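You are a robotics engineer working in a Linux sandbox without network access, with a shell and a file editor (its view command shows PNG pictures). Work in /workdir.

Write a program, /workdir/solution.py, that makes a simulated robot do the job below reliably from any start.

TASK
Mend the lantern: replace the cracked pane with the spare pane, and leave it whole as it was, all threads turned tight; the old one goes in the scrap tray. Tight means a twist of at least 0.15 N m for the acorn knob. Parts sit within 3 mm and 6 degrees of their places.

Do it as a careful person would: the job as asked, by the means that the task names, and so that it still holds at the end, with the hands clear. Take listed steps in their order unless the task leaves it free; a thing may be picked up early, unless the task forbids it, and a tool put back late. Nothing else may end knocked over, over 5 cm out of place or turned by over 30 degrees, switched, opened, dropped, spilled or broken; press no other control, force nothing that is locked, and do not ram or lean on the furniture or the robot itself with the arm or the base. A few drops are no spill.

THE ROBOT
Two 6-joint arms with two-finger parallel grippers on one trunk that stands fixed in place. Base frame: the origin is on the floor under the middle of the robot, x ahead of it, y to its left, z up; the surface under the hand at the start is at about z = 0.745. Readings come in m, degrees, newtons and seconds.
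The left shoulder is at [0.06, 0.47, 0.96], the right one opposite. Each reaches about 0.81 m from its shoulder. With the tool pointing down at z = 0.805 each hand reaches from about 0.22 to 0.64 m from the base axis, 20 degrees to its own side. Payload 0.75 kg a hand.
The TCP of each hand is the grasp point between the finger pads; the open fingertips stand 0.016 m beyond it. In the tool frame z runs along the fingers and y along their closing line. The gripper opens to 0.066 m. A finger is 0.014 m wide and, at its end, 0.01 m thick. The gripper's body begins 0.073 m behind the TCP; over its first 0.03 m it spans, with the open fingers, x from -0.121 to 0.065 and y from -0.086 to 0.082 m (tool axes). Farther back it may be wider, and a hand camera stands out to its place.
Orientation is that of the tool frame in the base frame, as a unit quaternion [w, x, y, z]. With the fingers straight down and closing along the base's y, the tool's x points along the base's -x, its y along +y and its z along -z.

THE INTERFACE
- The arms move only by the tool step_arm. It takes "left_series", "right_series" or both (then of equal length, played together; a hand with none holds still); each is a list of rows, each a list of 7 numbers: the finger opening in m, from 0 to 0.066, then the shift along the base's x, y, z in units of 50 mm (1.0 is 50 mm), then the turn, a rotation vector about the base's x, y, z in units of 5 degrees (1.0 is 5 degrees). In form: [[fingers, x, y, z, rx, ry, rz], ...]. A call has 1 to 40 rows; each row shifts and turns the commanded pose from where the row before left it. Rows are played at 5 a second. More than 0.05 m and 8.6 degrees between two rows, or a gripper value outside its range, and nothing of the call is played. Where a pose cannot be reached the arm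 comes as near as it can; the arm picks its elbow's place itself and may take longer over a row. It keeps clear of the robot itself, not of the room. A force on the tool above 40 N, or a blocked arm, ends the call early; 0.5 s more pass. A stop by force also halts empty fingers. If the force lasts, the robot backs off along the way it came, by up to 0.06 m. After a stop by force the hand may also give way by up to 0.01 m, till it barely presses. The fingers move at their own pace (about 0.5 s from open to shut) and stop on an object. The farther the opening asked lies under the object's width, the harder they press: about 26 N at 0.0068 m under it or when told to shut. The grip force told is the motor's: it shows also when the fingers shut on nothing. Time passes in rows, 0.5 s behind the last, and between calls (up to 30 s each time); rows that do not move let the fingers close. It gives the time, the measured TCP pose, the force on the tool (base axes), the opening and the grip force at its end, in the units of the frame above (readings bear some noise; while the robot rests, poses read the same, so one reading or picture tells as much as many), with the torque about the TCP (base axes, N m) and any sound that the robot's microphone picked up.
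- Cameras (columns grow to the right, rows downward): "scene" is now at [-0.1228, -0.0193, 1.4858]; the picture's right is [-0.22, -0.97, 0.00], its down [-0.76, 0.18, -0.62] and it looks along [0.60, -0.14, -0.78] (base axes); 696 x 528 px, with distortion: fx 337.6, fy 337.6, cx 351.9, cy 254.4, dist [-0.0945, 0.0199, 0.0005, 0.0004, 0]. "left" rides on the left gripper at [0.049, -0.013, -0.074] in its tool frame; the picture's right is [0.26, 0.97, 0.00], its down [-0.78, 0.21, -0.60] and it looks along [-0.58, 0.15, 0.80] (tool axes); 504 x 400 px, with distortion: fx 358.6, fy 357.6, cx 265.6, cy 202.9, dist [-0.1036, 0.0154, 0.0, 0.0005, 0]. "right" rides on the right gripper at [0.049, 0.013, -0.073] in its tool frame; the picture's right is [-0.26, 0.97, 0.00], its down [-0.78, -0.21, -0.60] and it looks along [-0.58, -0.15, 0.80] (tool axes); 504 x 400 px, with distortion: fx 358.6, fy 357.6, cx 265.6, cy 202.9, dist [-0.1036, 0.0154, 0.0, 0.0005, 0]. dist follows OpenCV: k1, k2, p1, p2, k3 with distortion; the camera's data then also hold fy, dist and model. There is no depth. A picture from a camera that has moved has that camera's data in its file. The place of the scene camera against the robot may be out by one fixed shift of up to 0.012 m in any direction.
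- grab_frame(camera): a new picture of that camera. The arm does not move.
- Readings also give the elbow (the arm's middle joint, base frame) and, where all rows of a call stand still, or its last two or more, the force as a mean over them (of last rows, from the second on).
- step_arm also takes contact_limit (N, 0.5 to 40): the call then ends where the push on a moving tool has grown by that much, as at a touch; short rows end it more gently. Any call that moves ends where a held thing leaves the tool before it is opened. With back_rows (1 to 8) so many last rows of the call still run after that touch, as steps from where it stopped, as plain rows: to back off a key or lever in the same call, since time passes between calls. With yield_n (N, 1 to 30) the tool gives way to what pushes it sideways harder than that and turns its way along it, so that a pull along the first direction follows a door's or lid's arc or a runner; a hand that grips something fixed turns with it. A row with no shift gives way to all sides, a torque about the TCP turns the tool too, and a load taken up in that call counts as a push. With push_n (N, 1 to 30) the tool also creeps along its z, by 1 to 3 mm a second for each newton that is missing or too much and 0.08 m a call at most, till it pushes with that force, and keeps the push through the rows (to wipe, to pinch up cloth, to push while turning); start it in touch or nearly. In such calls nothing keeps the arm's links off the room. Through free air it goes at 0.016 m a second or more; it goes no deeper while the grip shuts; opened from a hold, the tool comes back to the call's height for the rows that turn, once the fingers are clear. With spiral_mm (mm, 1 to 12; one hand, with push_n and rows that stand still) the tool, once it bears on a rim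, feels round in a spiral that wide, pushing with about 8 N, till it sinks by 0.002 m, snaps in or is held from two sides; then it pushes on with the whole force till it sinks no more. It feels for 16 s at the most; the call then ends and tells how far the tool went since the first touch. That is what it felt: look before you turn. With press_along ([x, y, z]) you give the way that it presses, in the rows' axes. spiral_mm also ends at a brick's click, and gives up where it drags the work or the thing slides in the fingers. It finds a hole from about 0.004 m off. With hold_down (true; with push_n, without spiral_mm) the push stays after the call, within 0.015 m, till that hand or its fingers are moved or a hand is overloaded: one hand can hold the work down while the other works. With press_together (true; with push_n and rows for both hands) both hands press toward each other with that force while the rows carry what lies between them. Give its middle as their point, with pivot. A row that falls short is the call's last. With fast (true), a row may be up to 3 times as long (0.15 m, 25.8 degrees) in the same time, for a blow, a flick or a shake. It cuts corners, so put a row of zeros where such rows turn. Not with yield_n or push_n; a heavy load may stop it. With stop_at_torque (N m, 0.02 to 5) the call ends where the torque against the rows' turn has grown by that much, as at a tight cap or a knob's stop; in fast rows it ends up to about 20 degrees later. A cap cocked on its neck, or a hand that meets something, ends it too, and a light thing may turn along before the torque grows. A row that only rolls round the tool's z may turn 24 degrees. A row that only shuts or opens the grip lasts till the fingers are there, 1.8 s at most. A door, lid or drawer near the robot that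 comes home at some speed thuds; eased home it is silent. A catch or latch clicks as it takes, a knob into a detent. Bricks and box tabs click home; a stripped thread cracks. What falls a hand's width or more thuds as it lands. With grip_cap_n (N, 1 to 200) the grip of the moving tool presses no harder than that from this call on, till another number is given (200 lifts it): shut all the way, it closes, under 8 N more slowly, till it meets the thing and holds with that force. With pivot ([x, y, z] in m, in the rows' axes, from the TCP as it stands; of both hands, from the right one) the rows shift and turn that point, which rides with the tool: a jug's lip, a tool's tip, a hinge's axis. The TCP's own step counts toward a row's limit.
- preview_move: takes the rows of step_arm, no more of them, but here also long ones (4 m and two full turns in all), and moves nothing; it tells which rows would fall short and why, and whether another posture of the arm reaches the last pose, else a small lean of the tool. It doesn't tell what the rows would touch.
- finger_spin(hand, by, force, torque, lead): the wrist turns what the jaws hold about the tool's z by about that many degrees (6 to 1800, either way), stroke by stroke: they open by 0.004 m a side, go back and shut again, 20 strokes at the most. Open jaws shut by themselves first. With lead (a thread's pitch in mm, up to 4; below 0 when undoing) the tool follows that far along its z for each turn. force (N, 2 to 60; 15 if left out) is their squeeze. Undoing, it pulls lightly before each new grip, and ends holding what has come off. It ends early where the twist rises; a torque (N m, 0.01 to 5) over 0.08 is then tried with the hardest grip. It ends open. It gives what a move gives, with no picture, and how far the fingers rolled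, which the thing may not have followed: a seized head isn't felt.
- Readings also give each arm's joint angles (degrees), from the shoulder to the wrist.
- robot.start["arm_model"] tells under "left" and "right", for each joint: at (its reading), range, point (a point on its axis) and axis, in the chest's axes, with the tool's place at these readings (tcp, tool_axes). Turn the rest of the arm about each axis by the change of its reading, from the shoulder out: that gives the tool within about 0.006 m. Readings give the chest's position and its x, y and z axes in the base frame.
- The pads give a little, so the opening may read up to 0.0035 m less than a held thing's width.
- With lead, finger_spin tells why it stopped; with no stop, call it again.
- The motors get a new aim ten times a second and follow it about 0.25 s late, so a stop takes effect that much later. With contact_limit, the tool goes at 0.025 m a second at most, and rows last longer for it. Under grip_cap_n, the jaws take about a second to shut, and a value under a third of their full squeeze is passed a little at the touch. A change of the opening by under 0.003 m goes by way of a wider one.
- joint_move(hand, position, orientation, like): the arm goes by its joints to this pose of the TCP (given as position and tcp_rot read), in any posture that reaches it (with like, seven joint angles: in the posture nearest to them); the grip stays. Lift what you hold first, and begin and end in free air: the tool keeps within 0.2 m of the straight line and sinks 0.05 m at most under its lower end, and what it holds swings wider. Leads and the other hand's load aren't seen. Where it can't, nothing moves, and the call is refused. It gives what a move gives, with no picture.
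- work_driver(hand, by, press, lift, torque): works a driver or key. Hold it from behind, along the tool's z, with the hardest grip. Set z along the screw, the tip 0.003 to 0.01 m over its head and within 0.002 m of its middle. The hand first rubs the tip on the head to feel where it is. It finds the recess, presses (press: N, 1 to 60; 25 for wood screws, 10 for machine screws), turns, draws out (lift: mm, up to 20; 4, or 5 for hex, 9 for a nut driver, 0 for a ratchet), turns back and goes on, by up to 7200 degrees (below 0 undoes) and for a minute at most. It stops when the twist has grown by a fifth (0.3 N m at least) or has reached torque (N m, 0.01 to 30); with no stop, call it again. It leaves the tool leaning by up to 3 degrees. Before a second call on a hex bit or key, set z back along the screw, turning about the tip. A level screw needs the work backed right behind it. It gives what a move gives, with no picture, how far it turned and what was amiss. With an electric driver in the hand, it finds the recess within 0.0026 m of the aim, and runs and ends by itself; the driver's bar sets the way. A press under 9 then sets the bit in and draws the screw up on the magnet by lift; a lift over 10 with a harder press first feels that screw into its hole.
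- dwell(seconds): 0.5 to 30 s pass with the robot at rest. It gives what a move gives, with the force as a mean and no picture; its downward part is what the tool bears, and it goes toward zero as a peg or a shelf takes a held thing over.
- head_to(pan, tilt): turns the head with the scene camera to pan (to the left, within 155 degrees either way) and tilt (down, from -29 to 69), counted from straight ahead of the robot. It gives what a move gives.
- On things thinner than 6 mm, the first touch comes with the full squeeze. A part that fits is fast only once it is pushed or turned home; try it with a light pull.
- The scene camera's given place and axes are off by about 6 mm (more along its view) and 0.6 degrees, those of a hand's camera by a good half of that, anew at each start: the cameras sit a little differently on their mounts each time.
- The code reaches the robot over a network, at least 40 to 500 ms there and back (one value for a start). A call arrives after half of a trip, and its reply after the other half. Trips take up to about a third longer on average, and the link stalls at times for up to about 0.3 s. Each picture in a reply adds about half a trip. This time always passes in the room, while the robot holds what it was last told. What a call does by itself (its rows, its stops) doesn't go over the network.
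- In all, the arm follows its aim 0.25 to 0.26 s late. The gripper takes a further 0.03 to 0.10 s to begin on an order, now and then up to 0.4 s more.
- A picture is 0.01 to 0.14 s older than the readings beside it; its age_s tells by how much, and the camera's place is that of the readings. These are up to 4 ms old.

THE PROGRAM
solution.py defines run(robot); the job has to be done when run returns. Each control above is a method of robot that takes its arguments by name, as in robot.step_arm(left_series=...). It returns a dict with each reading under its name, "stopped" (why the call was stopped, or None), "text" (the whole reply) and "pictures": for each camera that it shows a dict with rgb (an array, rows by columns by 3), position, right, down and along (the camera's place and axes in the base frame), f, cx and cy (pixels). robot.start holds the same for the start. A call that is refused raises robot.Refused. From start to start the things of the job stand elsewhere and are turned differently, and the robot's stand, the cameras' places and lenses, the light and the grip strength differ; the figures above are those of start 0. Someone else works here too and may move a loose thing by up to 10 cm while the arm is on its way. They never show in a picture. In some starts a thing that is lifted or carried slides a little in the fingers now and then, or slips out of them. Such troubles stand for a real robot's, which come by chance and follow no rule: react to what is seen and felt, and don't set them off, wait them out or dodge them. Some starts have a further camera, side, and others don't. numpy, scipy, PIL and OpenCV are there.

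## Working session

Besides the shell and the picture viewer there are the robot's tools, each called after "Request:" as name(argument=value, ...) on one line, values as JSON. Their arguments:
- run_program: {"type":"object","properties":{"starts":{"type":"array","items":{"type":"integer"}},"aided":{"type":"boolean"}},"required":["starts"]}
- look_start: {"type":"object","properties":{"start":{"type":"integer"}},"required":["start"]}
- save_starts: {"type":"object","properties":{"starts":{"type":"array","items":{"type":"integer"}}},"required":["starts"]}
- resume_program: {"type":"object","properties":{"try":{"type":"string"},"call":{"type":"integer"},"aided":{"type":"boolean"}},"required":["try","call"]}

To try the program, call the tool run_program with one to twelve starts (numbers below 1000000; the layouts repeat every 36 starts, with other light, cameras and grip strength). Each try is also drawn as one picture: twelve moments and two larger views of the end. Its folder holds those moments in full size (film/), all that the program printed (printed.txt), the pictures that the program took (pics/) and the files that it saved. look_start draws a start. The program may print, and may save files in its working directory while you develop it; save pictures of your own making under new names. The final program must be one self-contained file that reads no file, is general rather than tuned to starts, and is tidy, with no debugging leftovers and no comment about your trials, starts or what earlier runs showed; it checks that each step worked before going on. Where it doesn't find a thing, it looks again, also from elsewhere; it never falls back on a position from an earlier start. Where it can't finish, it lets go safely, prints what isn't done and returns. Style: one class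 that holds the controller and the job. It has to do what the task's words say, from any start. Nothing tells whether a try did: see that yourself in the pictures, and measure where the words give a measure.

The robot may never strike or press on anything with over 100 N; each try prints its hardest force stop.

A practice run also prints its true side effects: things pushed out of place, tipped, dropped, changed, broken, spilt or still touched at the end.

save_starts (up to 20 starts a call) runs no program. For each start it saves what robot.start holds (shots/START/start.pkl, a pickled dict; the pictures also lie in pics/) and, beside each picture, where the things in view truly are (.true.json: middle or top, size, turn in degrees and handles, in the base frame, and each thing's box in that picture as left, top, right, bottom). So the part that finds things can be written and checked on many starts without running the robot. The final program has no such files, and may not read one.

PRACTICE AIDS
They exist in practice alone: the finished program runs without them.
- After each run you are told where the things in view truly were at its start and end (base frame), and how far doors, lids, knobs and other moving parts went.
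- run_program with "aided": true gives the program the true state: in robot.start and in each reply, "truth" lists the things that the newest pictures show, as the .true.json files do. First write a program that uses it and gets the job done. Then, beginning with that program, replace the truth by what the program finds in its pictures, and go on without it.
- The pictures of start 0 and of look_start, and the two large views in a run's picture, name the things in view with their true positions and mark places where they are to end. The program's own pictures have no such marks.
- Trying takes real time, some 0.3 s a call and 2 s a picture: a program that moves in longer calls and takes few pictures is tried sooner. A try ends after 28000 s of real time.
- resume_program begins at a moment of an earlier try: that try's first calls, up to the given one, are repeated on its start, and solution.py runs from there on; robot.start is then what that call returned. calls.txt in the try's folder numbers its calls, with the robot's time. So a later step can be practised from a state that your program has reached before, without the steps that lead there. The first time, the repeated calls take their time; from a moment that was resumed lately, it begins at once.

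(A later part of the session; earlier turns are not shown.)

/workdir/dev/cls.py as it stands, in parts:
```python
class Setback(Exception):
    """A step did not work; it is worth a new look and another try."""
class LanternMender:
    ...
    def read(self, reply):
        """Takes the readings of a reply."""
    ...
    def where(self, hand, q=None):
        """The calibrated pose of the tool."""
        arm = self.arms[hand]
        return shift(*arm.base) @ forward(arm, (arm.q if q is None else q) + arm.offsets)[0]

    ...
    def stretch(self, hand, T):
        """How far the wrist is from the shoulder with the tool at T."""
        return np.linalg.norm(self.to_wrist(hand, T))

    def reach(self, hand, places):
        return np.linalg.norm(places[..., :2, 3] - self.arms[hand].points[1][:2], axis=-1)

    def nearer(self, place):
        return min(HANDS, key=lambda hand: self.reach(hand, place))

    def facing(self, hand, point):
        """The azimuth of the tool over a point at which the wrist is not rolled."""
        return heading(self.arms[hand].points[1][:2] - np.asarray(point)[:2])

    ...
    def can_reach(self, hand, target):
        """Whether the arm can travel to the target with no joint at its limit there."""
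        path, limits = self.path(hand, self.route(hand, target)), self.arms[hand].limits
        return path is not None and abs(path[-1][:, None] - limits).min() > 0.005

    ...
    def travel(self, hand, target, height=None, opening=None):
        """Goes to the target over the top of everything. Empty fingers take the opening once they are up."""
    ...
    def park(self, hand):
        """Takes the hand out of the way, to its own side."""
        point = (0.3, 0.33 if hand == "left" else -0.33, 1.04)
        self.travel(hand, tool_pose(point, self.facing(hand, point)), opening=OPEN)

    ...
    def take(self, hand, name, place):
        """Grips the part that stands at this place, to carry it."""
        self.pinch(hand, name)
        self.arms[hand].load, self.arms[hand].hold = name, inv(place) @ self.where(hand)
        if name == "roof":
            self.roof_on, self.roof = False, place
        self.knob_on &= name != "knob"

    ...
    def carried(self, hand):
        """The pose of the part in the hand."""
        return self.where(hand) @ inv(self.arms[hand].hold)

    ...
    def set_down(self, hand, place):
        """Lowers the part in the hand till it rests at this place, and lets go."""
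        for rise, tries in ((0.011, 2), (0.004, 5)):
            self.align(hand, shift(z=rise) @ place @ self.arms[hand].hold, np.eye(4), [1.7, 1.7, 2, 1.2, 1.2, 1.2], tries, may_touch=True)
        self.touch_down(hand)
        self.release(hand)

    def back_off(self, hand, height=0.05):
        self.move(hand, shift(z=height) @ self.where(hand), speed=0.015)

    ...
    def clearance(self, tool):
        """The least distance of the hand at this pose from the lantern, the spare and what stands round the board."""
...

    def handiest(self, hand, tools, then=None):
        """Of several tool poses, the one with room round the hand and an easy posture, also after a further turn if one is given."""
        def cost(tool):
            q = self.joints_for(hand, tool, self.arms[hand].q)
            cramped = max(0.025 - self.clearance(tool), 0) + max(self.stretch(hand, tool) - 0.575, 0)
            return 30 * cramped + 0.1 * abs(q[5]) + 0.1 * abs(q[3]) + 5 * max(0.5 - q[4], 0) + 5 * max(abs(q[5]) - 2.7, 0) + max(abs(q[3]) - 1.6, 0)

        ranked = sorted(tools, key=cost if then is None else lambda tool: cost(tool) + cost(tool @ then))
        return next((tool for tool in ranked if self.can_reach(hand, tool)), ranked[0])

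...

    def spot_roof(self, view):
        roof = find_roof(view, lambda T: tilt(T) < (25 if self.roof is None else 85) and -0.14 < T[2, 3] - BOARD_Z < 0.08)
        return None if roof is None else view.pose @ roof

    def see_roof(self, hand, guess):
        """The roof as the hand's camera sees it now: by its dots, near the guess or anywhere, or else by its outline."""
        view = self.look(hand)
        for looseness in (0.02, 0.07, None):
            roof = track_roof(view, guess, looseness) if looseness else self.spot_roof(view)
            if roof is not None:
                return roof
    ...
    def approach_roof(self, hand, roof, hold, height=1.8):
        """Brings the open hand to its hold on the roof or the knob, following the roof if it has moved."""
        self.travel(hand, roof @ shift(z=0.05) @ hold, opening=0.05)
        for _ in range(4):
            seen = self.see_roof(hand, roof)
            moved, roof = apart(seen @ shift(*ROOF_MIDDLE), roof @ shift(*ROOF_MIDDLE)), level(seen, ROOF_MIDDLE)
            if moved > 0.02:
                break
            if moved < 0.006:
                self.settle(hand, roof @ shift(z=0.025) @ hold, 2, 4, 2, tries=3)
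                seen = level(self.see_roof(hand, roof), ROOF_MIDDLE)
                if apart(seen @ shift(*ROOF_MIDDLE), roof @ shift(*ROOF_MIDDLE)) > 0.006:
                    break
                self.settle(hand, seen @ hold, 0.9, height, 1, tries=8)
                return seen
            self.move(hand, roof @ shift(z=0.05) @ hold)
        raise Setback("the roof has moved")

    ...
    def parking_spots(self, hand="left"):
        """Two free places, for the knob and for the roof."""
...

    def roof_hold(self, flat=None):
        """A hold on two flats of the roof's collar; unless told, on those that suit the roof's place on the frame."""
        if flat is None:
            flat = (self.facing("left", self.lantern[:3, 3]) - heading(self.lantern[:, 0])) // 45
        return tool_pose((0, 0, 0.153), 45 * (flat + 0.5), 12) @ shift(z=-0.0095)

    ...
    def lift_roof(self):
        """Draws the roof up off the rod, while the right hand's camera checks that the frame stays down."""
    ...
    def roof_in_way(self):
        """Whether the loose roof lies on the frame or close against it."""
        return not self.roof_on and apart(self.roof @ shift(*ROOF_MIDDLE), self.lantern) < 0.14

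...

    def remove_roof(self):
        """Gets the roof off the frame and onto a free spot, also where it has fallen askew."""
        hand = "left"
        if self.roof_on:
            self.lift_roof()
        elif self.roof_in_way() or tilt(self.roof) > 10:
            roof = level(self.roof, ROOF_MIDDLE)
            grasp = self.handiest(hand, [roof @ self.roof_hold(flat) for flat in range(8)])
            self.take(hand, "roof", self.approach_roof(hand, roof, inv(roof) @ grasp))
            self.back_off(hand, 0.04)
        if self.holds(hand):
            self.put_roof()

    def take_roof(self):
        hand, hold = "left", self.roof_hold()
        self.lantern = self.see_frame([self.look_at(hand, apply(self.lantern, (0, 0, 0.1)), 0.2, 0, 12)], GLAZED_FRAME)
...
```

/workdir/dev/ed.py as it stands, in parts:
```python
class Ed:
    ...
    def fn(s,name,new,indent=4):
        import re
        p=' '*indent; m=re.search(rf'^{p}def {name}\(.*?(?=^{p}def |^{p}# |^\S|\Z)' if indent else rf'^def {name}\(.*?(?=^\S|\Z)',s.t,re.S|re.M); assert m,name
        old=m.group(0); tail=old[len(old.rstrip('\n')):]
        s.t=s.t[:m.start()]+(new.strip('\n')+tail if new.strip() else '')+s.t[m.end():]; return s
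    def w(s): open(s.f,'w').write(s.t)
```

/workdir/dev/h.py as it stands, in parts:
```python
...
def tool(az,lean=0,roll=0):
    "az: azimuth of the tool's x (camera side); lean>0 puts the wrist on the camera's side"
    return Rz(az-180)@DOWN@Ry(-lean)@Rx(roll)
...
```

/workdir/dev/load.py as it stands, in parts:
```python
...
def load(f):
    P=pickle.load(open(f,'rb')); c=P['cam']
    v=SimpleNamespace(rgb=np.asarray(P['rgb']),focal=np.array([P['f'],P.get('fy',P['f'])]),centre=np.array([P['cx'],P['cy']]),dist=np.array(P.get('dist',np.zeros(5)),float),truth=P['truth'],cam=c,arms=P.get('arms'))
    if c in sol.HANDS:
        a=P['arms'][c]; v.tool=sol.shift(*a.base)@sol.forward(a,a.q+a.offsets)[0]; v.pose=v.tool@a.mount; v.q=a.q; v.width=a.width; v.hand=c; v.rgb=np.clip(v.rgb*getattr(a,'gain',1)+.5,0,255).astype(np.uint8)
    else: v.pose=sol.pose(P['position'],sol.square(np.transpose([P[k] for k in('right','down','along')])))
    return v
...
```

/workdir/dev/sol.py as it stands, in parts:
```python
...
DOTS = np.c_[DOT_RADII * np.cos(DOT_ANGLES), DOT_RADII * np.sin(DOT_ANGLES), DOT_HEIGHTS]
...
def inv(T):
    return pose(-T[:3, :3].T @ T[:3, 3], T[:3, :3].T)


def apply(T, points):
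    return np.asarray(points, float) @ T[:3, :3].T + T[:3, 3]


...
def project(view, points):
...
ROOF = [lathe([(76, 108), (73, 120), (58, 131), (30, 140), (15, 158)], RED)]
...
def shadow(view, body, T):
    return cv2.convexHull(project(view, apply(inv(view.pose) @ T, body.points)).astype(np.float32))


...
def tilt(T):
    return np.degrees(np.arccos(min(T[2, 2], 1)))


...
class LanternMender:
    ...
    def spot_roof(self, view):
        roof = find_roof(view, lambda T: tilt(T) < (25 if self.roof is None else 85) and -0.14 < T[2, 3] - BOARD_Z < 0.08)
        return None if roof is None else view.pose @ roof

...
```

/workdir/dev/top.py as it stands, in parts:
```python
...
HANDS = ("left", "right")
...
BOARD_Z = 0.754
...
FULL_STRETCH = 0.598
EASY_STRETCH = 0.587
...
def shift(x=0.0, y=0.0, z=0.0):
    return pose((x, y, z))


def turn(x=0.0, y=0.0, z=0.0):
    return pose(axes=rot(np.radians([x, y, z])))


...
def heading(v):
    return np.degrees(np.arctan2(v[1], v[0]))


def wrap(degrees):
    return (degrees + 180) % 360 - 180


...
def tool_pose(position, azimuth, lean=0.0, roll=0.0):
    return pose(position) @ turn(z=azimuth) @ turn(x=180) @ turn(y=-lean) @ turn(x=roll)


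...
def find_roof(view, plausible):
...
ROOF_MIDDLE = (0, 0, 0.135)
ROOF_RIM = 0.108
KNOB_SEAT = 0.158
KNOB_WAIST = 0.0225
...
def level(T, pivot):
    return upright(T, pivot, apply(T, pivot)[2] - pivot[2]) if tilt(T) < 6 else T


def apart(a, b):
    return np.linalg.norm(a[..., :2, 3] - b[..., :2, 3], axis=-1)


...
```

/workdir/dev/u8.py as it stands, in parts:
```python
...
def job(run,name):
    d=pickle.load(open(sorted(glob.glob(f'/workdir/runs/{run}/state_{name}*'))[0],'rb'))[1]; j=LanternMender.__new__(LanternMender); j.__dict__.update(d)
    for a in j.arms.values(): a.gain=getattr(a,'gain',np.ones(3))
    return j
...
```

```bash
cd /workdir; dev/rg 054_start102 200 212 200; echo ...; dev/rg 054_start102 274 330 170 | tail -45; ls runs/054_start102/pics | sed -n 1,200p | tr '\n' ' ' | cut -c1-2500
```

```text
#200 L 2 p=452.2 94.8 917.8 F=-1 0 -6 Tz=0.0 w=28.3 gf=29
#201 L 2 p=452.0 94.8 920.6 F=2 -2 -5 Tz=0.04 w=28.3 gf=29
#202 L 2 p=452.9 93.7 925.9 F=-0 1 -7 Tz=0.0 w=28.3 gf=29
#203 L 3 p=453.6 94.1 954.2 F=5 -5 -2 Tz=-0.03 w=28.3 gf=29
#204 pic right
#205 L 3 p=453.6 93.3 992.6 F=-1 -1 -5 Tz=0.03 w=28.3 gf=29
  > parking_spots = ([399.3 270.1 755.9 y0.0 t0.0] [550.0 245.0 754.0 y0.0 t0.0])
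#206 L 4 p=474.4 122.5 1019.1 F=9 -6 0 Tz=0.01 w=28.3 gf=29
#207 L 6 p=473.6 122.9 1022.0 F=7 -5 2 Tz=0.0 w=50.2 gf=0
#208 L 4 p=473.8 122.5 1021.7 F=4 -3 -0 Tz=-0.01 w=0.2 gf=20
!! remove_roof #208 Setback('injected drop of roof 1 0.2') @ g < put_roof < remove_roof
remove roof: injected drop of roof 1 0.2
#209 L 3 p=473.1 122.0 1022.1 F=5 -5 1 Tz=0.01 w=14.0 gf=0
#210 R 4 p=349.6 -31.5 982.1 F=-0 1 -3 Tz=0.01 w=65.6 gf=0
#211 R 16 p=289.6 -336.3 1044.6 F=3 2 0 Tz=0.01 w=65.6 gf=0
#212 R joint_movehand=right p=287.4 -337.9 1059.1 F=-3 -2 -3 Tz=0.06 w=65.6 gf=0
...
#290 L 11 p=444.2 221.7 1078.3 F=-8 4 -6 Tz=0.01 w=66.0 gf=0
#291 pic left
#292 L 11 p=297.6 325.1 1037.2 F=4 -3 3 Tz=-0.02 w=66.0 gf=0
#293 R 9 p=307.3 -200.3 1080.0 F=-4 -4 -3 Tz=0.02 w=65.6 gf=0
#294 pic right
#295 R 9 p=317.4 -67.8 1075.6 F=-6 -8 -5 Tz=0.02 w=65.6 gf=0
#296 pic right
#297 R 12 p=175.6 -210.4 1085.7 F=2 5 2 Tz=-0.01 w=65.6 gf=0
#298 pic right
#299 R 9 p=298.2 -239.7 1080.5 F=-4 -4 -4 Tz=0.0 w=65.6 gf=0
#300 pic right
#301 R 8 p=290.6 -335.6 1039.9 F=5 3 2 Tz=-0.05 w=65.6 gf=0
#302 R 9 p=309.8 -202.5 1080.4 F=-4 -3 -3 Tz=0.0 w=65.6 gf=0
#303 pic right
#304 R 9 p=318.5 -67.8 1073.2 F=-6 -8 -4 Tz=-0.04 w=65.6 gf=0
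#305 pic right
#306 R 15 p=292.4 -333.4 1040.6 F=5 2 2 Tz=-0.03 w=65.6 gf=0
#307 L 11 p=250.5 155.6 1067.4 F=-3 4 -3 Tz=-0.01 w=66.0 gf=0
#308 pic left
#309 L 7 p=316.3 227.6 1076.6 F=4 -5 2 Tz=0.01 w=66.0 gf=0
#310 pic left
#311 L 8 p=298.3 322.8 1039.2 F=4 -3 3 Tz=-0.01 w=66.0 gf=0
#312 R 11 p=250.7 -160.3 1076.5 F=-3 -5 -3 Tz=-0.01 w=65.6 gf=0
#313 pic right
#314 R 7 p=310.0 -231.0 1078.7 F=5 4 3 Tz=0.0 w=65.6 gf=0
#315 pic right
#316 R 8 p=292.8 -334.9 1043.1 F=4 3 2 Tz=0.01 w=65.6 gf=0
#317 L 9 p=312.6 182.5 1075.4 F=-5 6 -4 Tz=-0.01 w=66.0 gf=0
#318 pic left
#319 L 11 p=334.0 361.6 990.9 F=4 -4 2 Tz=-0.02 w=66.0 gf=0
#320 pic left
#321 L 15 p=291.9 216.1 986.8 F=-4 4 -2 Tz=-0.01 w=66.0 gf=0
#322 pic left
#323 L 9 p=289.2 294.5 992.1 F=4 -4 0 Tz=-0.01 w=66.0 gf=0
#324 pic left
  > study_knob = [399.4 270.1 756.0 y0.0 t0.0]
#325 L 6 p=295.2 326.3 1035.6 F=-1 -0 -4 Tz=0.03 w=66.0 gf=0
== take_stock #279-325 cpu 10s L [457.2 98.1 754.0 y-121.8 t0.0]
#326 L 40 p=485.9 75.1 897.9 F=-6 7 0 Tz=0.11 w=49.8 gf=0
#327 L 10 p=496.5 62.7 876.6 F=-9 15 1 Tz=-0.14 w=49.2 gf=0 stopped in row 9 (left hand): the force on the tool passed its limit at 48 N (the readings are from after the 
!! remove_roof #327 Setback('stopped in row 9 (left hand): the force on the tool passed its limit at 48 N (the readings are from after the stop); the commanded pose is no
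remove roof: stopped in row 9 (left hand): the force on the tool passed its limit at 48 N (the readings are from after the stop); the commanded pose is now the measured o
#328 R 2 p=292.0 -336.3 1042.9 F=0 -1 -0 Tz=0.01 w=65.6 gf=0
#329 R 4 p=292.3 -335.9 1038.6 F=-1 -0 0 Tz=-0.03 w=65.6 gf=0
#330 R joint_movehand=right p=290.0 -337.0 1053.0 F=-3 -1 -3 Tz=-0.01 w=65.6 gf=0
000_left.json 000_left.png 000_right.json 000_right.png 000_scene.json 000_scene.png 000_side.json 000_side.png 006_scene.json 006_scene.png 008_left.json 008_left.png 011_left.json 011_left.png 013_left.json 013_left.png 016_left.json 016_left.png 018_left.json 018_left.png 021_left.json 021_left.png 025_right.json 025_right.png 027_right.json 027_right.png 030_right.json 030_right.png 032_right.json 032_right.png 035_right.json 035_right.png 037_right.json 037_right.png 042_left.json 042_left.png 044_left.json 044_left.png 048_right.json 048_right.png 050_right.json 050_right.png 054_left.json 054_left.png 057_left.json 057_left.png 067_left.json 067_left.png 070_left.json 070_left.png 074_left.json 074_left.png 077_left.json 077_left.png 079_left.json 079_left.png 083_right.json 083_right.png 085_right.json 085_right.png 087_right.json 087_right.png 091_left.json 091_left.png 096_left.json 096_left.png 109_left.json 109_left.png 117_left.json 117_left.png 125_left.json 125_left.png 134_left.json 134_left.png 143_left.json 143_left.png 151_left.json 151_left.png 159_left.json 159_left.png 168_left.json 168_left.png 171_left.json 171_left.png 175_left.json 175_left.png 188_left.json 188_left.png 193_left.json 193_left.png 196_left.json 196_left.png 219_left.json 219_left.png 221_left.json 221_left.png 223_left.json 223_left.png 227_left.json 227_left.png 229_left.json 229_left.png 239_right.json 239_right.png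 253_left.json 253_left.png 255_left.json 255_left.png 257_left.json 257_left.png 259_left.json 259_left.png 261_left.json 261_left.png 263_left.json 263_left.png 267_right.json 267_right.png 269_right.json 269_right.png 271_right.json 271_right.png 273_right.json 273_right.png 275_right.json 275_right.png 277_right.json 277_right.png 287_left.json 287_left.png 289_left.json 289_left.png 291_left.json 291_left.png 293_left.json 293_left.png 295_left.json 295_left.png 298_left.json 298_left.png 301_right.json 301_right.png 303_right.json 303_right.png 305_right.json 305_right.png 307_right.json 307_right.png 309_right.json 309_right.png 311_right.json 311_right.png 321_left.json 321_left.png 323_left.json 323_left.png 325_left.json 325_left.png 327_left.json 327_left.png 329_left.json 329_left.png 331_left.json 331_left.png 335_right.json 335_right.png 337_right.json 337_right.png 339_right.json 339_right.png 341_right.json 341_right.png 344_right.json 344_right.png 346_right.json 346_right.png 350_left.json 350_left.png 352_left.json 352_left.png 355_
```

```bash
cd /workdir; for d in runs/0[3-5]*; do f=$d/trace.txt; [ -f $f ] || continue; grep -H "^!!.*left the tool" $f | sed 's/runs\///; s/trace.txt://' | cut -c1-200 | sed "s/Setback('stopped in row//; s/; the commanded.*one')//" ; done; ls runs | sed 's/_start.*//' | uniq -c | tail -22 | tr '\n' ';'
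```

```text
042_start14/!! remove_knob #197  13 (left hand): the held thing left the tool @ play < move < travel < remove_knob
042_start15/!! fit_roof #363  2 (left hand): the held thing left the tool @ play < move < travel < fit_roof
042_start66/!! fit_roof #381  8 (left hand): the held thing left the tool @ play < move < travel < fit_roof
043_start13/!! remove_knob #191  1 (left hand): the held thing left the tool @ play < grip < pinch < take < lift_knob < unscrew_kno
046_start14/!! remove_knob #451  8 (left hand): the held thing left the tool @ play < move < travel < put_knob < stand_knob < remov
049_start14/!! remove_knob #533  3 (left hand): the held thing left the tool @ play < move < align < settle < set_down < put_knob <
050_start33/!! fit_roof #443  8 (left hand): the held thing left the tool @ play < move < travel < fit_roof
053_start104/!! fit_roof #370  2 (left hand): the held thing left the tool @ play < move < travel < g < fit_roof
053_start108/!! take_stock #333  9 (left hand): the held thing left the tool @ play < move < travel < g < look_at < find < find_lan
053_start111/!! bring_lantern #51  9 (left hand): the held thing left the tool @ play < move < carry_lantern < bring_lantern
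053_start111/!! fit_knob #500  11 (left hand): the held thing left the tool @ play < move < g < start_knob < fit_knob
053_start112/!! remove_knob #168  17 (left hand): the held thing left the tool @ play < move < travel < g < put_knob < stand_knob <
053_start112/!! fit_roof #383  4 (left hand): the held thing left the tool @ play < move < back_off < take_roof < fit_roof
054_start108/!! fit_roof #499  1 (left hand): the held thing left the tool @ play < move < travel < g < fit_roof
054_start109/!! remove_knob #232  31 (left hand): the held thing left the tool @ play < move < travel < g < put_knob < stand_knob <
054_start111/!! remove_knob #171  2 (left hand): the held thing left the tool @ play < spin < lift_knob < unscrew_knob < remove_kno
      1 033;      1 034;      1 035;      1 036;      2 037;      1 038;      1 039;      2 040;      6 041;      8 042;      8 043;      2 044;      1 045;      1 046;      1 047;      1 048;      1 049;     12 050;      1 051;      1 052;     12 053;     12 054;
```

```bash
cd /workdir; dev/rg 054_start108 488 503 150; echo; grep -n "calls\|thud" runs/054_start108/trace.txt | head; cat dev/proxy.py; cat dev/u8.py
```

```text
#488 pic left
#489 L 2 p=402.0 247.5 805.8 F=2 -1 2 Tz=-0.06 w=50.1 gf=0
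#490 L 2 p=401.2 248.3 805.5 F=2 -1 1 Tz=-0.07 w=50.1 gf=0
#491 L 2 p=398.5 247.7 805.0 F=-1 2 -1 Tz=0.01 w=50.1 gf=0
#492 L 2 p=397.1 247.4 805.1 F=-2 2 -1 Tz=0.01 w=50.1 gf=0
#493 L 2 p=398.4 246.7 806.1 F=-2 2 -1 Tz=0.02 w=50.1 gf=0
#494 L 2 p=400.7 245.3 807.8 F=-3 2 -1 Tz=0.03 w=50.1 gf=0
#495 L 2 p=400.9 245.2 808.0 F=-3 2 0 Tz=0.04 w=50.1 gf=0
#496 L 2 p=401.1 245.1 808.1 F=-3 1 -0 Tz=0.03 w=50.1 gf=0
#497 L 2 grip_cap_n=200 p=401.4 244.7 808.5 F=-2 -0 0 Tz=-0.08 w=28.4 gf=33
#498 L 4 p=402.3 245.6 837.5 F=0 -0 -4 Tz=0.0 w=16.4 gf=0
#499 L 18 p=403.9 244.8 841.7 F=0 -0 2 Tz=-0.03 w=0.0 gf=25 stopped in row 1 (left hand): the held thing left the tool; the commanded pose is now the 
!! fit_roof #499 Setback('stopped in row 1 (left hand): the held thing left the tool; the commanded pose is now the measured one') @ play < move < tra
fit roof: stopped in row 1 (left hand): the held thing left the tool; the commanded pose is now the measured one
#500 L 3 p=403.9 244.8 841.5 F=1 -1 3 Tz=-0.02 w=14.0 gf=0
#501 R 2 p=299.2 -328.8 1042.7 F=2 0 2 Tz=-0.01 w=65.7 gf=0
#502 R 4 p=302.1 -327.1 1038.2 F=-1 0 1 Tz=-0.01 w=65.7 gf=0
#503 R joint_movehand=right p=299.6 -328.2 1051.7 F=-3 -3 -4 Tz=-0.05 w=65.7 gf=0

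212:#189 338.9 L 6 p=426.9 117.6 983.0 F=8 -8 2 Tz=0.0 w=50.2 gf=0 heard: thud
import pickle,sys,cv2,numpy as np,os
np.set_printoptions(precision=4,suppress=True,linewidth=200)
class Proxy:
    def __init__(s,robot,n=0):
        s.robot=robot; s.start=robot.start; s.Refused=robot.Refused; s.n=n; s.truth=robot.start.get('truth'); s.job=None
        s.f=open('trace.txt','w',buffering=1); s.calls=open('calls.pkl','wb')
        sys.stdout=s.f
    def __getattr__(s,name):
        def call(**k):
            r=getattr(s.robot,name)(**k); s.n+=1; s.t=r.get('t',0)
            if r.get('truth'): s.truth=r['truth']
            pickle.dump((s.n,name,k,{a:b for a,b in r.items() if a!='pictures'}),s.calls); s.calls.flush()
            if name=='grab_frame':
                c=k['camera'];P=dict(r['pictures'][c]);P['truth']=r.get('truth');P['cam']=c
                if s.job is not None: P['arms']=pickle.loads(pickle.dumps(s.job.arms))
                pickle.dump(P,open(f'c{s.n:03d}_{c}.pkl','wb')); cv2.imwrite(f'c{s.n:03d}_{c}.png',np.ascontiguousarray(P['rgb'][...,::-1]))
                print(f'#{s.n} pic {c}')
            elif 'left_position' in r:
                hs=[h for h in('left','right') if h+'_series' in k or k.get('hand')==h] or ['left']
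                ex=[l[:170] for l in r['text'].split('\n') if not l.startswith(('left_','right_','chest','t:','head','truth','stops so far')) and 'joints allow' not in l and l]
                opt=' '.join(str(len(b)) if a.endswith('series') else f'{a}={b}' for a,b in k.items() if a not in('position','orientation','like'))
                mm=lambda p:' '.join(f'{x*1e3:.1f}' for x in p)
                for h in hs:
                    print(f"#{s.n} {r['t']} {h[0].upper()} {name if name!='step_arm' else ''}{opt} p={mm(r[h+'_position'])} F={' '.join(f'{x:.0f}' for x in r[h+'_ft_force'])} Tz={r[h+'_ft_torque'][2]} w={r[h+'_grip_width']*1e3:.1f} gf={r[h+'_grip_force']:.0f} {' | '.join(ex)}")
            return r
        return call
    def tell(s,*names):
        print('   TRUE',' | '.join(f"{t['name']} {[round(c*1e3) for c in t['centre']]} y{t.get('yaw')} t{t.get('tilt')}" for t in s.truth or [] if 'centre' in t and any(n in t['name'] for n in names)))
def save(job,name):
    d={k:v for k,v in job.__dict__.items() if k!='robot'}; pickle.dump((job.robot.n,d),open(f'state_{name}.pkl','wb')); print('STATE',name,job.robot.n)
def restore(cls,robot,path):
    n,d=pickle.load(open(path,'rb')); job=cls.__new__(cls); job.__dict__.update(d); job.robot=Proxy(robot,n); job.robot.job=job; return job
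def brief(x):
    import sol
    if isinstance(x,np.ndarray) and x.shape==(4,4): return f"[{x[0,3]*1e3:.1f} {x[1,3]*1e3:.1f} {x[2,3]*1e3:.1f} y{sol.heading(x[:,0]):.1f} t{min(sol.tilt(x),180-sol.tilt(x)):.1f}]"
    if isinstance(x,np.ndarray): return str(x.round(1 if abs(x).max(initial=0)>1 else 4)) if x.size<40 else f'arr{x.shape}'
    if isinstance(x,(tuple,list)): return '('+' '.join(brief(y) for y in x[:6])+')'
    if isinstance(x,(float,np.floating)): return f'{x:.4g}'
    if isinstance(x,(str,int,bool,type(None),np.bool_)): return str(x)
    return '.'
def watch(owner,names,after=None):
    for n in names.split():
        def wrap(f,n=n):
            def g(*a,**k):
                try: r=f(*a,**k)
                except Exception as e: print(f'  ! {n}: {e!r}'[:300]); raise
                print(f'  > {n} = {brief(r)}')
                if after: after(n,*a)
                return r
            return g
        setattr(owner,n,wrap(getattr(owner,n)))
from load import *
from sol import *
def job(run,name):
    d=pickle.load(open(sorted(glob.glob(f'/workdir/runs/{run}/state_{name}*'))[0],'rb'))[1]; j=LanternMender.__new__(LanternMender); j.__dict__.update(d)
    for a in j.arms.values(): a.gain=getattr(a,'gain',np.ones(3))
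    return j
if __name__=='__main__':
    run='042_start12'; j=job(run,'bring_lantern'); g=lambda v:(setattr(v,'rgb',np.clip(v.rgb*j.arms[v.hand].gain+.5,0,255).astype(np.uint8)),v)[1]
    for f in sorted(glob.glob(f'/workdir/runs/{run}/c0[0-3]*_[lr]*.pkl'))[:12]:
        v=g(load(f)); r=j.spot_roof(v)
        if r is not None: j.balance(v,r); print(v.hand[0],j.arms[v.hand].gain.round(2),end=' ')
    print()
    for f in sorted(glob.glob(f'/workdir/runs/{run}/c0[45]*_[lr]*.pkl')):
        print(f[-13:-4],j.spot_tray(load(f)) is not None,j.spot_tray(g(load(f))) is not None,end=' | ')
    v=g(load(f'/workdir/runs/{run}/c280_right.pkl')); a=v.arms['left']; roof=shift(*a.base)@forward(a,a.q+a.offsets)[0]@inv(a.hold)
    print([fit_solids([v],FRAME,T,[3,3,1,.5,.5,3],[(ROOF,roof)])[1] for T in (upright(roof,ROOF_MIDDLE),roof)])
    # close views of the standing knob: old against new measure
    import top_v4 as old
    for run in ('042_start16','042_start17','042_start7','041_start8','041_start9','041_start10'):
        j=job(run,'fit_knob'); n0=int(sorted(glob.glob(f'/workdir/runs/{run}/state_fit_knob*'))[0].split('_')[-1][:-4])
        for f in [f for f in sorted(glob.glob(f'/workdir/runs/{run}/c*_left.pkl')) if int(f.split('/c')[-1][:3])>n0][:2]:
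            v=load(f); k=j.see_knob([v],[j.knob]); o,q=fit_solids([v],KNOB,j.knob,[3,3,1,1,1,.1])
            p=patches(brass_mask(v.rgb)); print(run,max(match_patches([(v,x)],KNOB[0],j.knob)[0] for x in p).round(2),None if k is None else show(gap(k,o))[:3],round(q,2))
```

```bash
cd /workdir/dev; cat load.py; cat > t60.py <<'E'
from u8 import *
run='054_start102'; j=job(run,'remove_roof'); j.roof=j.lantern; j.roof_on=False
v=load(f'/workdir/runs/{run}/c291_left.pkl'); v.rgb=np.clip(v.rgb*j.arms['left'].gain+.5,0,255).astype(np.uint8)
r=j.spot_roof(v); print(r.round(3),tilt(r))
im=v.rgb.copy(); cv2.polylines(im,[shadow(v,ROOF[0],r).astype(int)],True,(0,255,0))
for p in project(v,apply(inv(v.pose)@r,DOTS)): cv2.circle(im,tuple(p.astype(int)),2,(0,0,255))
cv2.imwrite('a.png',im[...,::-1])
E
python3 t60.py
```

```text
import pickle,glob,numpy as np
from types import SimpleNamespace
import sol
np.set_printoptions(precision=4,suppress=True,linewidth=200)
def load(f):
    P=pickle.load(open(f,'rb')); c=P['cam']
    v=SimpleNamespace(rgb=np.asarray(P['rgb']),focal=np.array([P['f'],P.get('fy',P['f'])]),centre=np.array([P['cx'],P['cy']]),dist=np.array(P.get('dist',np.zeros(5)),float),truth=P['truth'],cam=c,arms=P.get('arms'))
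    if c in sol.HANDS:
        a=P['arms'][c]; v.tool=sol.shift(*a.base)@sol.forward(a,a.q+a.offsets)[0]; v.pose=v.tool@a.mount; v.q=a.q; v.width=a.width; v.hand=c; v.rgb=np.clip(v.rgb*getattr(a,'gain',1)+.5,0,255).astype(np.uint8)
    else: v.pose=sol.pose(P['position'],sol.square(np.transpose([P[k] for k in('right','down','along')])))
    return v
def shot(s,c):
    import json,os
    st=pickle.load(open(f'/workdir/shots/{s}/start.pkl','rb'))
    if c not in st['pictures']: return None
    P=st['pictures'][c]
    return SimpleNamespace(rgb=np.asarray(P['rgb']),focal=np.array([P['f'],P.get('fy',P['f'])]),centre=np.array([P['cx'],P['cy']]),dist=np.array(P.get('dist',np.zeros(5)),float),pose=sol.pose(P['position'],sol.square(np.transpose([P[k] for k in('right','down','along')]))),cam=c)
import cv2
def ortho(v,T,x0,x1,y0,y1,s,gamma=0.6,grid=5):
    X,Y=np.meshgrid(np.arange(x0,x1,1/s),np.arange(y1,y0,-1/s)); P=np.c_[X.ravel(),Y.ravel(),0*X.ravel()]/1000
    px=sol.project(v,sol.apply(sol.inv(v.pose)@T,P)).reshape(*X.shape,2).astype(np.float32)
    im=cv2.remap(np.ascontiguousarray(v.rgb[...,::-1]),px,None,cv2.INTER_CUBIC); im=(255*(im/255.)**gamma).astype(np.uint8)
    if grid:
        for x in np.arange(np.ceil(x0/grid)*grid,x1,grid):
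            for y in np.arange(np.ceil(y0/grid)*grid,y1,grid): cv2.circle(im,(int(round((x-x0)*s)),int(round((y1-y)*s))),1,(0,255,255),-1)
    return im
def draw(v,items,s=2,crop=True,gamma=0.7):
    im=cv2.resize((255*(v.rgb[...,::-1]/255.)**gamma).astype(np.uint8),None,fx=s,fy=s,interpolation=cv2.INTER_CUBIC); allp=[]
    for k,(solids,T) in enumerate(items):
        f=sol.silhouette(v,solids,T,items[:k]+items[k+1:])
        if not len(f): continue
        px=(sol.project(v,sol.apply(sol.inv(v.pose)@T,f[:,:3]))+0.5)*s-0.5; allp.append(px)
        for p in px: cv2.circle(im,tuple(np.rint(p*8).astype(int)),6,[(0,255,255),(255,255,0),(0,0,255)][k%3],-1,cv2.LINE_AA,3)
    if crop and allp:
        p=np.vstack(allp); c=(p.min(0)+p.max(0))/2; h=max(p.max(0)-p.min(0))/2+15
        im=cv2.getRectSubPix(im,(int(2*h),int(2*h)),tuple(map(float,c)))
    return im
def show(e): return np.r_[e[:3]*1e3,np.degrees(e[3:])].round(2)Traceback (most recent call last):
  File "/workdir/dev/t60.py", line 4, in <module>
    r=j.spot_roof(v); print(r.round(3),tilt(r))
                            ^^^^^^^
AttributeError: 'NoneType' object has no attribute 'round'
```

View /workdir/dev/a.png

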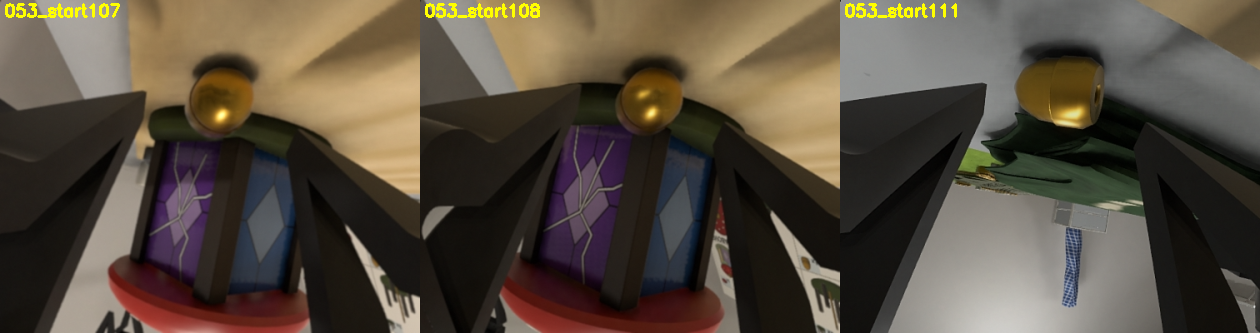

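```bash
cd /workdir/dev; sed -i 's/; v.rgb=np.clip(v.rgb\*j.arms.*$//' t60.py; python3 t60.py
```

```text
Traceback (most recent call last):
  File "/workdir/dev/t60.py", line 4, in <module>
    r=j.spot_roof(v); print(r.round(3),tilt(r))
                            ^^^^^^^
AttributeError: 'NoneType' object has no attribute 'round'
```

View /workdir/dev/a.png

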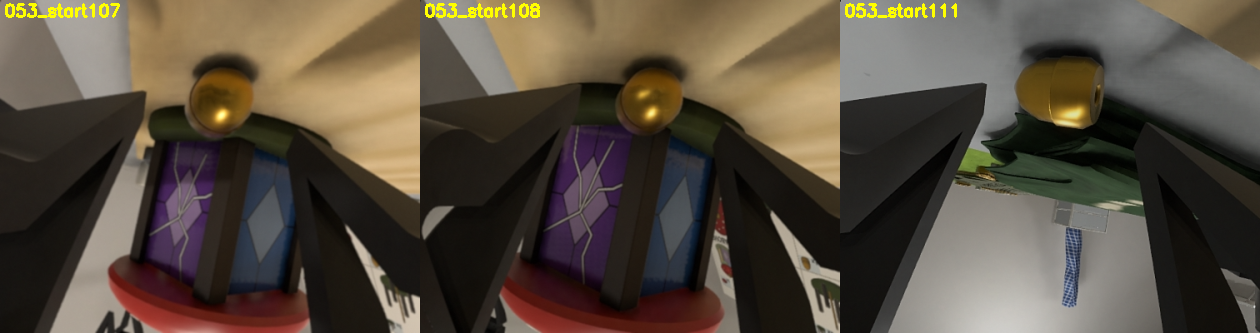

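```bash
cd /workdir/dev; ./rg 054_start102 279 301 110; cat > t60.py <<'E'
from u8 import *
run='054_start102'; j=job(run,'remove_roof'); j.roof=j.lantern; j.roof_on=False
for f in sorted(glob.glob(f'/workdir/runs/{run}/c*_*t.pkl')):
    n=int(f.split('/c')[-1][:3])
    if not 279<n<302: continue
    v=load(f); r=j.spot_roof(v); print(n,None if r is None else (r[:3,3].round(3),tilt(r)))
    if r is None: continue
    im=v.rgb.copy(); cv2.polylines(im,[shadow(v,ROOF[0],r).astype(np.int32)],True,(0,255,0))
    for p in project(v,apply(inv(v.pose)@r,DOTS)): cv2.circle(im,tuple(map(int,p)),2,(0,0,255))
    cv2.imwrite('false_roof.png',im[...,::-1])
E
python3 t60.py; ls -la false_roof.png
```

```text
#279 L joint_movehand=left p=297.7 325.5 1051.0 F=-2 2 -3 Tz=-0.03 w=66.0 gf=0
#280 L 9 p=313.9 178.5 1077.9 F=-5 6 -4 Tz=-0.04 w=66.0 gf=0
#281 pic left
#282 L 9 p=316.2 46.7 1070.5 F=-5 9 -6 Tz=-0.02 w=66.0 gf=0
#283 pic left
#284 L 12 p=176.7 194.5 1079.8 F=3 -5 2 Tz=-0.02 w=66.0 gf=0
#285 pic left
#286 L 9 p=305.4 227.8 1075.2 F=-4 4 -3 Tz=0.01 w=66.0 gf=0
#287 pic left
#288 L 15 p=260.6 146.3 1077.4 F=-4 5 -4 Tz=0.01 w=66.0 gf=0
#289 pic left
#290 L 11 p=444.2 221.7 1078.3 F=-8 4 -6 Tz=0.01 w=66.0 gf=0
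#291 pic left
#292 L 11 p=297.6 325.1 1037.2 F=4 -3 3 Tz=-0.02 w=66.0 gf=0
#293 R 9 p=307.3 -200.3 1080.0 F=-4 -4 -3 Tz=0.02 w=65.6 gf=0
#294 pic right
#295 R 9 p=317.4 -67.8 1075.6 F=-6 -8 -5 Tz=0.02 w=65.6 gf=0
#296 pic right
#297 R 12 p=175.6 -210.4 1085.7 F=2 5 2 Tz=-0.01 w=65.6 gf=0
#298 pic right
#299 R 9 p=298.2 -239.7 1080.5 F=-4 -4 -4 Tz=0.0 w=65.6 gf=0
#300 pic right
#301 R 8 p=290.6 -335.6 1039.9 F=5 3 2 Tz=-0.05 w=65.6 gf=0
281 None
283 None
285 None
287 None
289 None
291 None
294 None
296 None
298 None
300 (array([ 0.924, -0.31 ,  0.632]), np.float64(48.04362384060294))
-rw-r--r-- 1 agent agent 265425 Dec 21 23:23 false_roof.png
```

View /workdir/dev/false_roof.png

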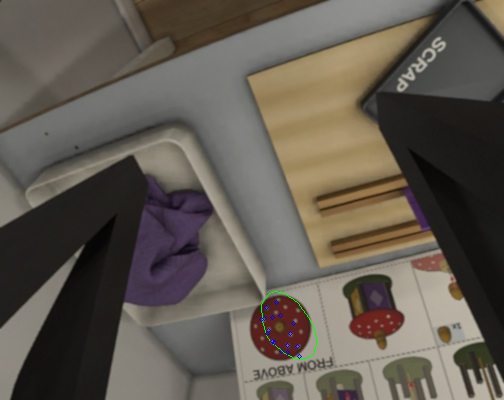

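```bash
cd /workdir/dev; cp cls.py cls_v7.py; cp top.py top_v7.py; cat ed.py; cat > e9.py <<'E'
from ed import *
e=Ed('cls.py')
e.fn('spot_roof','''
def spot_roof(self, view):
    """The roof's pose if the view shows it within an arm's reach, which rules out its picture on the leaflet."""
    def plausible(T):
        posed = tilt(T) < (25 if self.roof is None else 85) and -0.14 < T[2, 3] - BOARD_Z < 0.08
        return posed and min(self.reach(hand, T @ shift(*ROOF_MIDDLE)) for hand in HANDS) < 0.75

    roof = find_roof(view, plausible)
    return None if roof is None else view.pose @ roof
''')
e.r('''        self.travel(hand, roof @ shift(z=0.05) @ hold, opening=0.05)
        for _ in range(4):''','''        if self.stretch(hand, roof @ hold) > FULL_STRETCH + 0.006:
            raise Setback("the roof is out of reach")
        self.travel(hand, roof @ shift(z=0.05) @ hold, opening=0.05)
        for _ in range(4):''')
e.r('''    def handiest(self, hand, tools, then=None):''','''    def easy(self, hand, tool):
        """Whether the hand takes this pose with reach, wrist roll and room to spare."""
        roll = wrap(heading(tool[:, 0]) - self.facing(hand, tool[:3, 3]))
        return self.stretch(hand, tool) < FULL_STRETCH - 0.003 and abs(roll) < 125 and self.clearance(tool) > 0.005

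    def handiest(self, hand, tools, then=None):''')
e.r('def roof_hold(self, flat=None):','def roof_hold(self, flat=None, lean=12):').r('45 * (flat + 0.5), 12) @','45 * (flat + 0.5), lean) @')
e.fn('put_roof','''
def put_roof(self, hand):
    """Puts the held roof on a free spot, turned as it was on the frame or as nearly so as the hand can."""
    arm, spot = self.arms[hand], shift(z=-ROOF_RIM) @ self.parking_spots(hand)[1]
    places = [spot @ turn(z=heading(self.lantern[:, 0]) + yaw) for yaw in sorted(range(-180, 180, 20), key=abs)]
    fitting = [T for T in places if self.easy(hand, T @ arm.hold) and self.can_reach(hand, T @ arm.hold)]
    place = fitting[0] if fitting else self.handiest(hand, [T @ arm.hold for T in places]) @ inv(arm.hold)
    self.travel(hand, shift(z=0.03) @ place @ arm.hold)
    arm.hold = inv(self.see_roof(hand, self.carried(hand))) @ self.where(hand)
    self.set_down(hand, place)
    self.back_off(hand)
    self.roof = self.see_roof(hand, place)
    self.park(hand)
''')
e.fn('remove_roof','''
def remove_roof(self):
    """Gets the roof onto a free spot within the left hand's reach: off the frame, or from where it has fallen or been moved to."""
    if self.roof_on:
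        self.lift_roof()
        self.put_roof("left")
    elif self.roof_in_way() or tilt(self.roof) > 10 or not self.easy("left", self.roof @ self.roof_hold()):
        roof, middle = level(self.roof, ROOF_MIDDLE), self.roof @ shift(*ROOF_MIDDLE)
        hand = "left" if self.reach("left", middle) < 0.61 else self.nearer(middle)
        grasps = [self.handiest(hand, [roof @ self.roof_hold(flat, lean) for flat in range(8)]) for lean in (12, 24, 36)]
        grasp = next((T for T in grasps if self.stretch(hand, T) < EASY_STRETCH), grasps[-1])
        self.take(hand, "roof", self.approach_roof(hand, roof, inv(roof) @ grasp))
        self.back_off(hand, 0.04)
        self.put_roof(hand)
''')
e.r('''                self.put_roof()
            self.park(hand)
            self.sync''','''                self.put_roof(hand)
            self.park(hand)
            self.sync''')
e.w()
E
python3 e9.py && ./mk; cat > t61.py <<'E'
from u8 import *
# is the normally parked roof 'easy'? and are all normal approach holds within the reach check?
for d in sorted(glob.glob('/workdir/runs/05[04]_*')+glob.glob('/workdir/runs/043_*')):
    run=d.split('/')[-1]
    try: j=job(run,'scrap_pane')
    except Exception as e: print(run,'-'); continue
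    T=j.roof@j.roof_hold(); roll=wrap(heading(T[:,0])-j.facing('left',T[:3,3]))
    k=j.lantern@shift(z=KNOB_SEAT+KNOB_WAIST); kp=tool_pose(k[:3,3],j.facing('left',k[:3,3]))
    print(run,j.easy('left',T),f'st {j.stretch("left",T):.3f} roll {roll:.0f} cl {j.clearance(T):.3f} apart {apart(j.roof,j.lantern):.3f} | on frame {j.stretch("left",j.lantern@j.roof_hold()):.3f} knob {j.stretch("left",kp):.3f}')
E
python3 t61.py
```

```text
class Ed:
    def __init__(s,f): s.f='/workdir/dev/'+f; s.t=open(s.f).read()
    def r(s,a,b):
        assert s.t.count(a)==1,(s.t.count(a),a); s.t=s.t.replace(a,b); return s
    def fn(s,name,new,indent=4):
        import re
        p=' '*indent; m=re.search(rf'^{p}def {name}\(.*?(?=^{p}def |^{p}# |^\S|\Z)' if indent else rf'^def {name}\(.*?(?=^\S|\Z)',s.t,re.S|re.M); assert m,name
        old=m.group(0); tail=old[len(old.rstrip('\n')):]
        s.t=s.t[:m.start()]+(new.strip('\n')+tail if new.strip() else '')+s.t[m.end():]; return s
    def w(s): open(s.f,'w').write(s.t)Traceback (most recent call last):
  File "/workdir/dev/t61.py", line 7, in <module>
    T=j.roof@j.roof_hold(); roll=wrap(heading(T[:,0])-j.facing('left',T[:3,3]))
             ^^^^^^^^^^^
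AttributeError: 'LanternMender' object has no attribute 'roof_hold'. Did you mean: 'roof_on'?
```

```bash
cd /workdir/dev; cp cls_v7.py cls.py; python3 - <<'E'
t=open('ed.py').read()
t=t.replace("        import re\n","        import re,textwrap\n        new=textwrap.indent(textwrap.dedent(new),' '*indent)\n")
open('ed.py','w').write(t)
E
python3 e9.py && ./mk; python3 t61.py
```

```text
043_start12 True st 0.464 roll -13 cl 0.089 apart 0.232 | on frame 0.508 knob 0.555
043_start13 True st 0.495 roll -20 cl 0.056 apart 0.188 | on frame 0.527 knob 0.575
043_start14 True st 0.493 roll -14 cl 0.043 apart 0.176 | on frame 0.525 knob 0.573
043_start15 True st 0.456 roll -20 cl 0.058 apart 0.183 | on frame 0.511 knob 0.559
043_start18 True st 0.492 roll -13 cl 0.046 apart 0.181 | on frame 0.532 knob 0.580
043_start19 True st 0.467 roll -16 cl 0.048 apart 0.183 | on frame 0.501 knob 0.549
043_start20 True st 0.483 roll -12 cl 0.043 apart 0.182 | on frame 0.506 knob 0.554
043_start66 True st 0.496 roll -25 cl 0.044 apart 0.175 | on frame 0.504 knob 0.553
050_start21 True st 0.480 roll -11 cl 0.042 apart 0.183 | on frame 0.493 knob 0.541
050_start22 True st 0.436 roll -17 cl 0.060 apart 0.192 | on frame 0.489 knob 0.537
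050_start23 True st 0.441 roll -16 cl 0.053 apart 0.185 | on frame 0.491 knob 0.539
050_start24 True st 0.461 roll -24 cl 0.067 apart 0.192 | on frame 0.514 knob 0.562
050_start26 True st 0.495 roll -25 cl 0.063 apart 0.187 | on frame 0.539 knob 0.587
050_start27 True st 0.479 roll -20 cl 0.058 apart 0.188 | on frame 0.519 knob 0.567
050_start28 True st 0.456 roll -16 cl 0.049 apart 0.177 | on frame 0.507 knob 0.555
050_start29 True st 0.483 roll -11 cl 0.050 apart 0.185 | on frame 0.531 knob 0.578
050_start31 True st 0.492 roll -21 cl 0.050 apart 0.183 | on frame 0.508 knob 0.556
050_start32 True st 0.488 roll -18 cl 0.053 apart 0.191 | on frame 0.503 knob 0.551
050_start33 True st 0.483 roll -14 cl 0.043 apart 0.177 | on frame 0.518 knob 0.566
050_start34 True st 0.487 roll -16 cl 0.045 apart 0.180 | on frame 0.515 knob 0.563
054_start101 True st 0.484 roll -15 cl 0.050 apart 0.183 | on frame 0.529 knob 0.577
054_start102 -
054_start103 True st 0.485 roll -18 cl 0.044 apart 0.179 | on frame 0.507 knob 0.556
054_start104 True st 0.473 roll -17 cl 0.054 apart 0.188 | on frame 0.504 knob 0.553
054_start105 True st 0.354 roll -15 cl 0.045 apart 0.168 | on frame 0.538 knob 0.586
054_start106 True st 0.489 roll -16 cl 0.046 apart 0.181 | on frame 0.518 knob 0.566
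054_start107 True st 0.484 roll -11 cl 0.047 apart 0.187 | on frame 0.512 knob 0.560
054_start108 True st 0.372 roll -22 cl 0.053 apart 0.180 | on frame 0.527 knob 0.575
054_start109 True st 0.321 roll -9 cl 0.048 apart 0.174 | on frame 0.501 knob 0.550
054_start110 True st 0.480 roll -10 cl 0.046 apart 0.183 | on frame 0.519 knob 0.566
054_start111 True st 0.477 roll -20 cl 0.046 apart 0.176 | on frame 0.506 knob 0.555
054_start112 True st 0.499 roll -18 cl 0.045 apart 0.178 | on frame 0.526 knob 0.574
```

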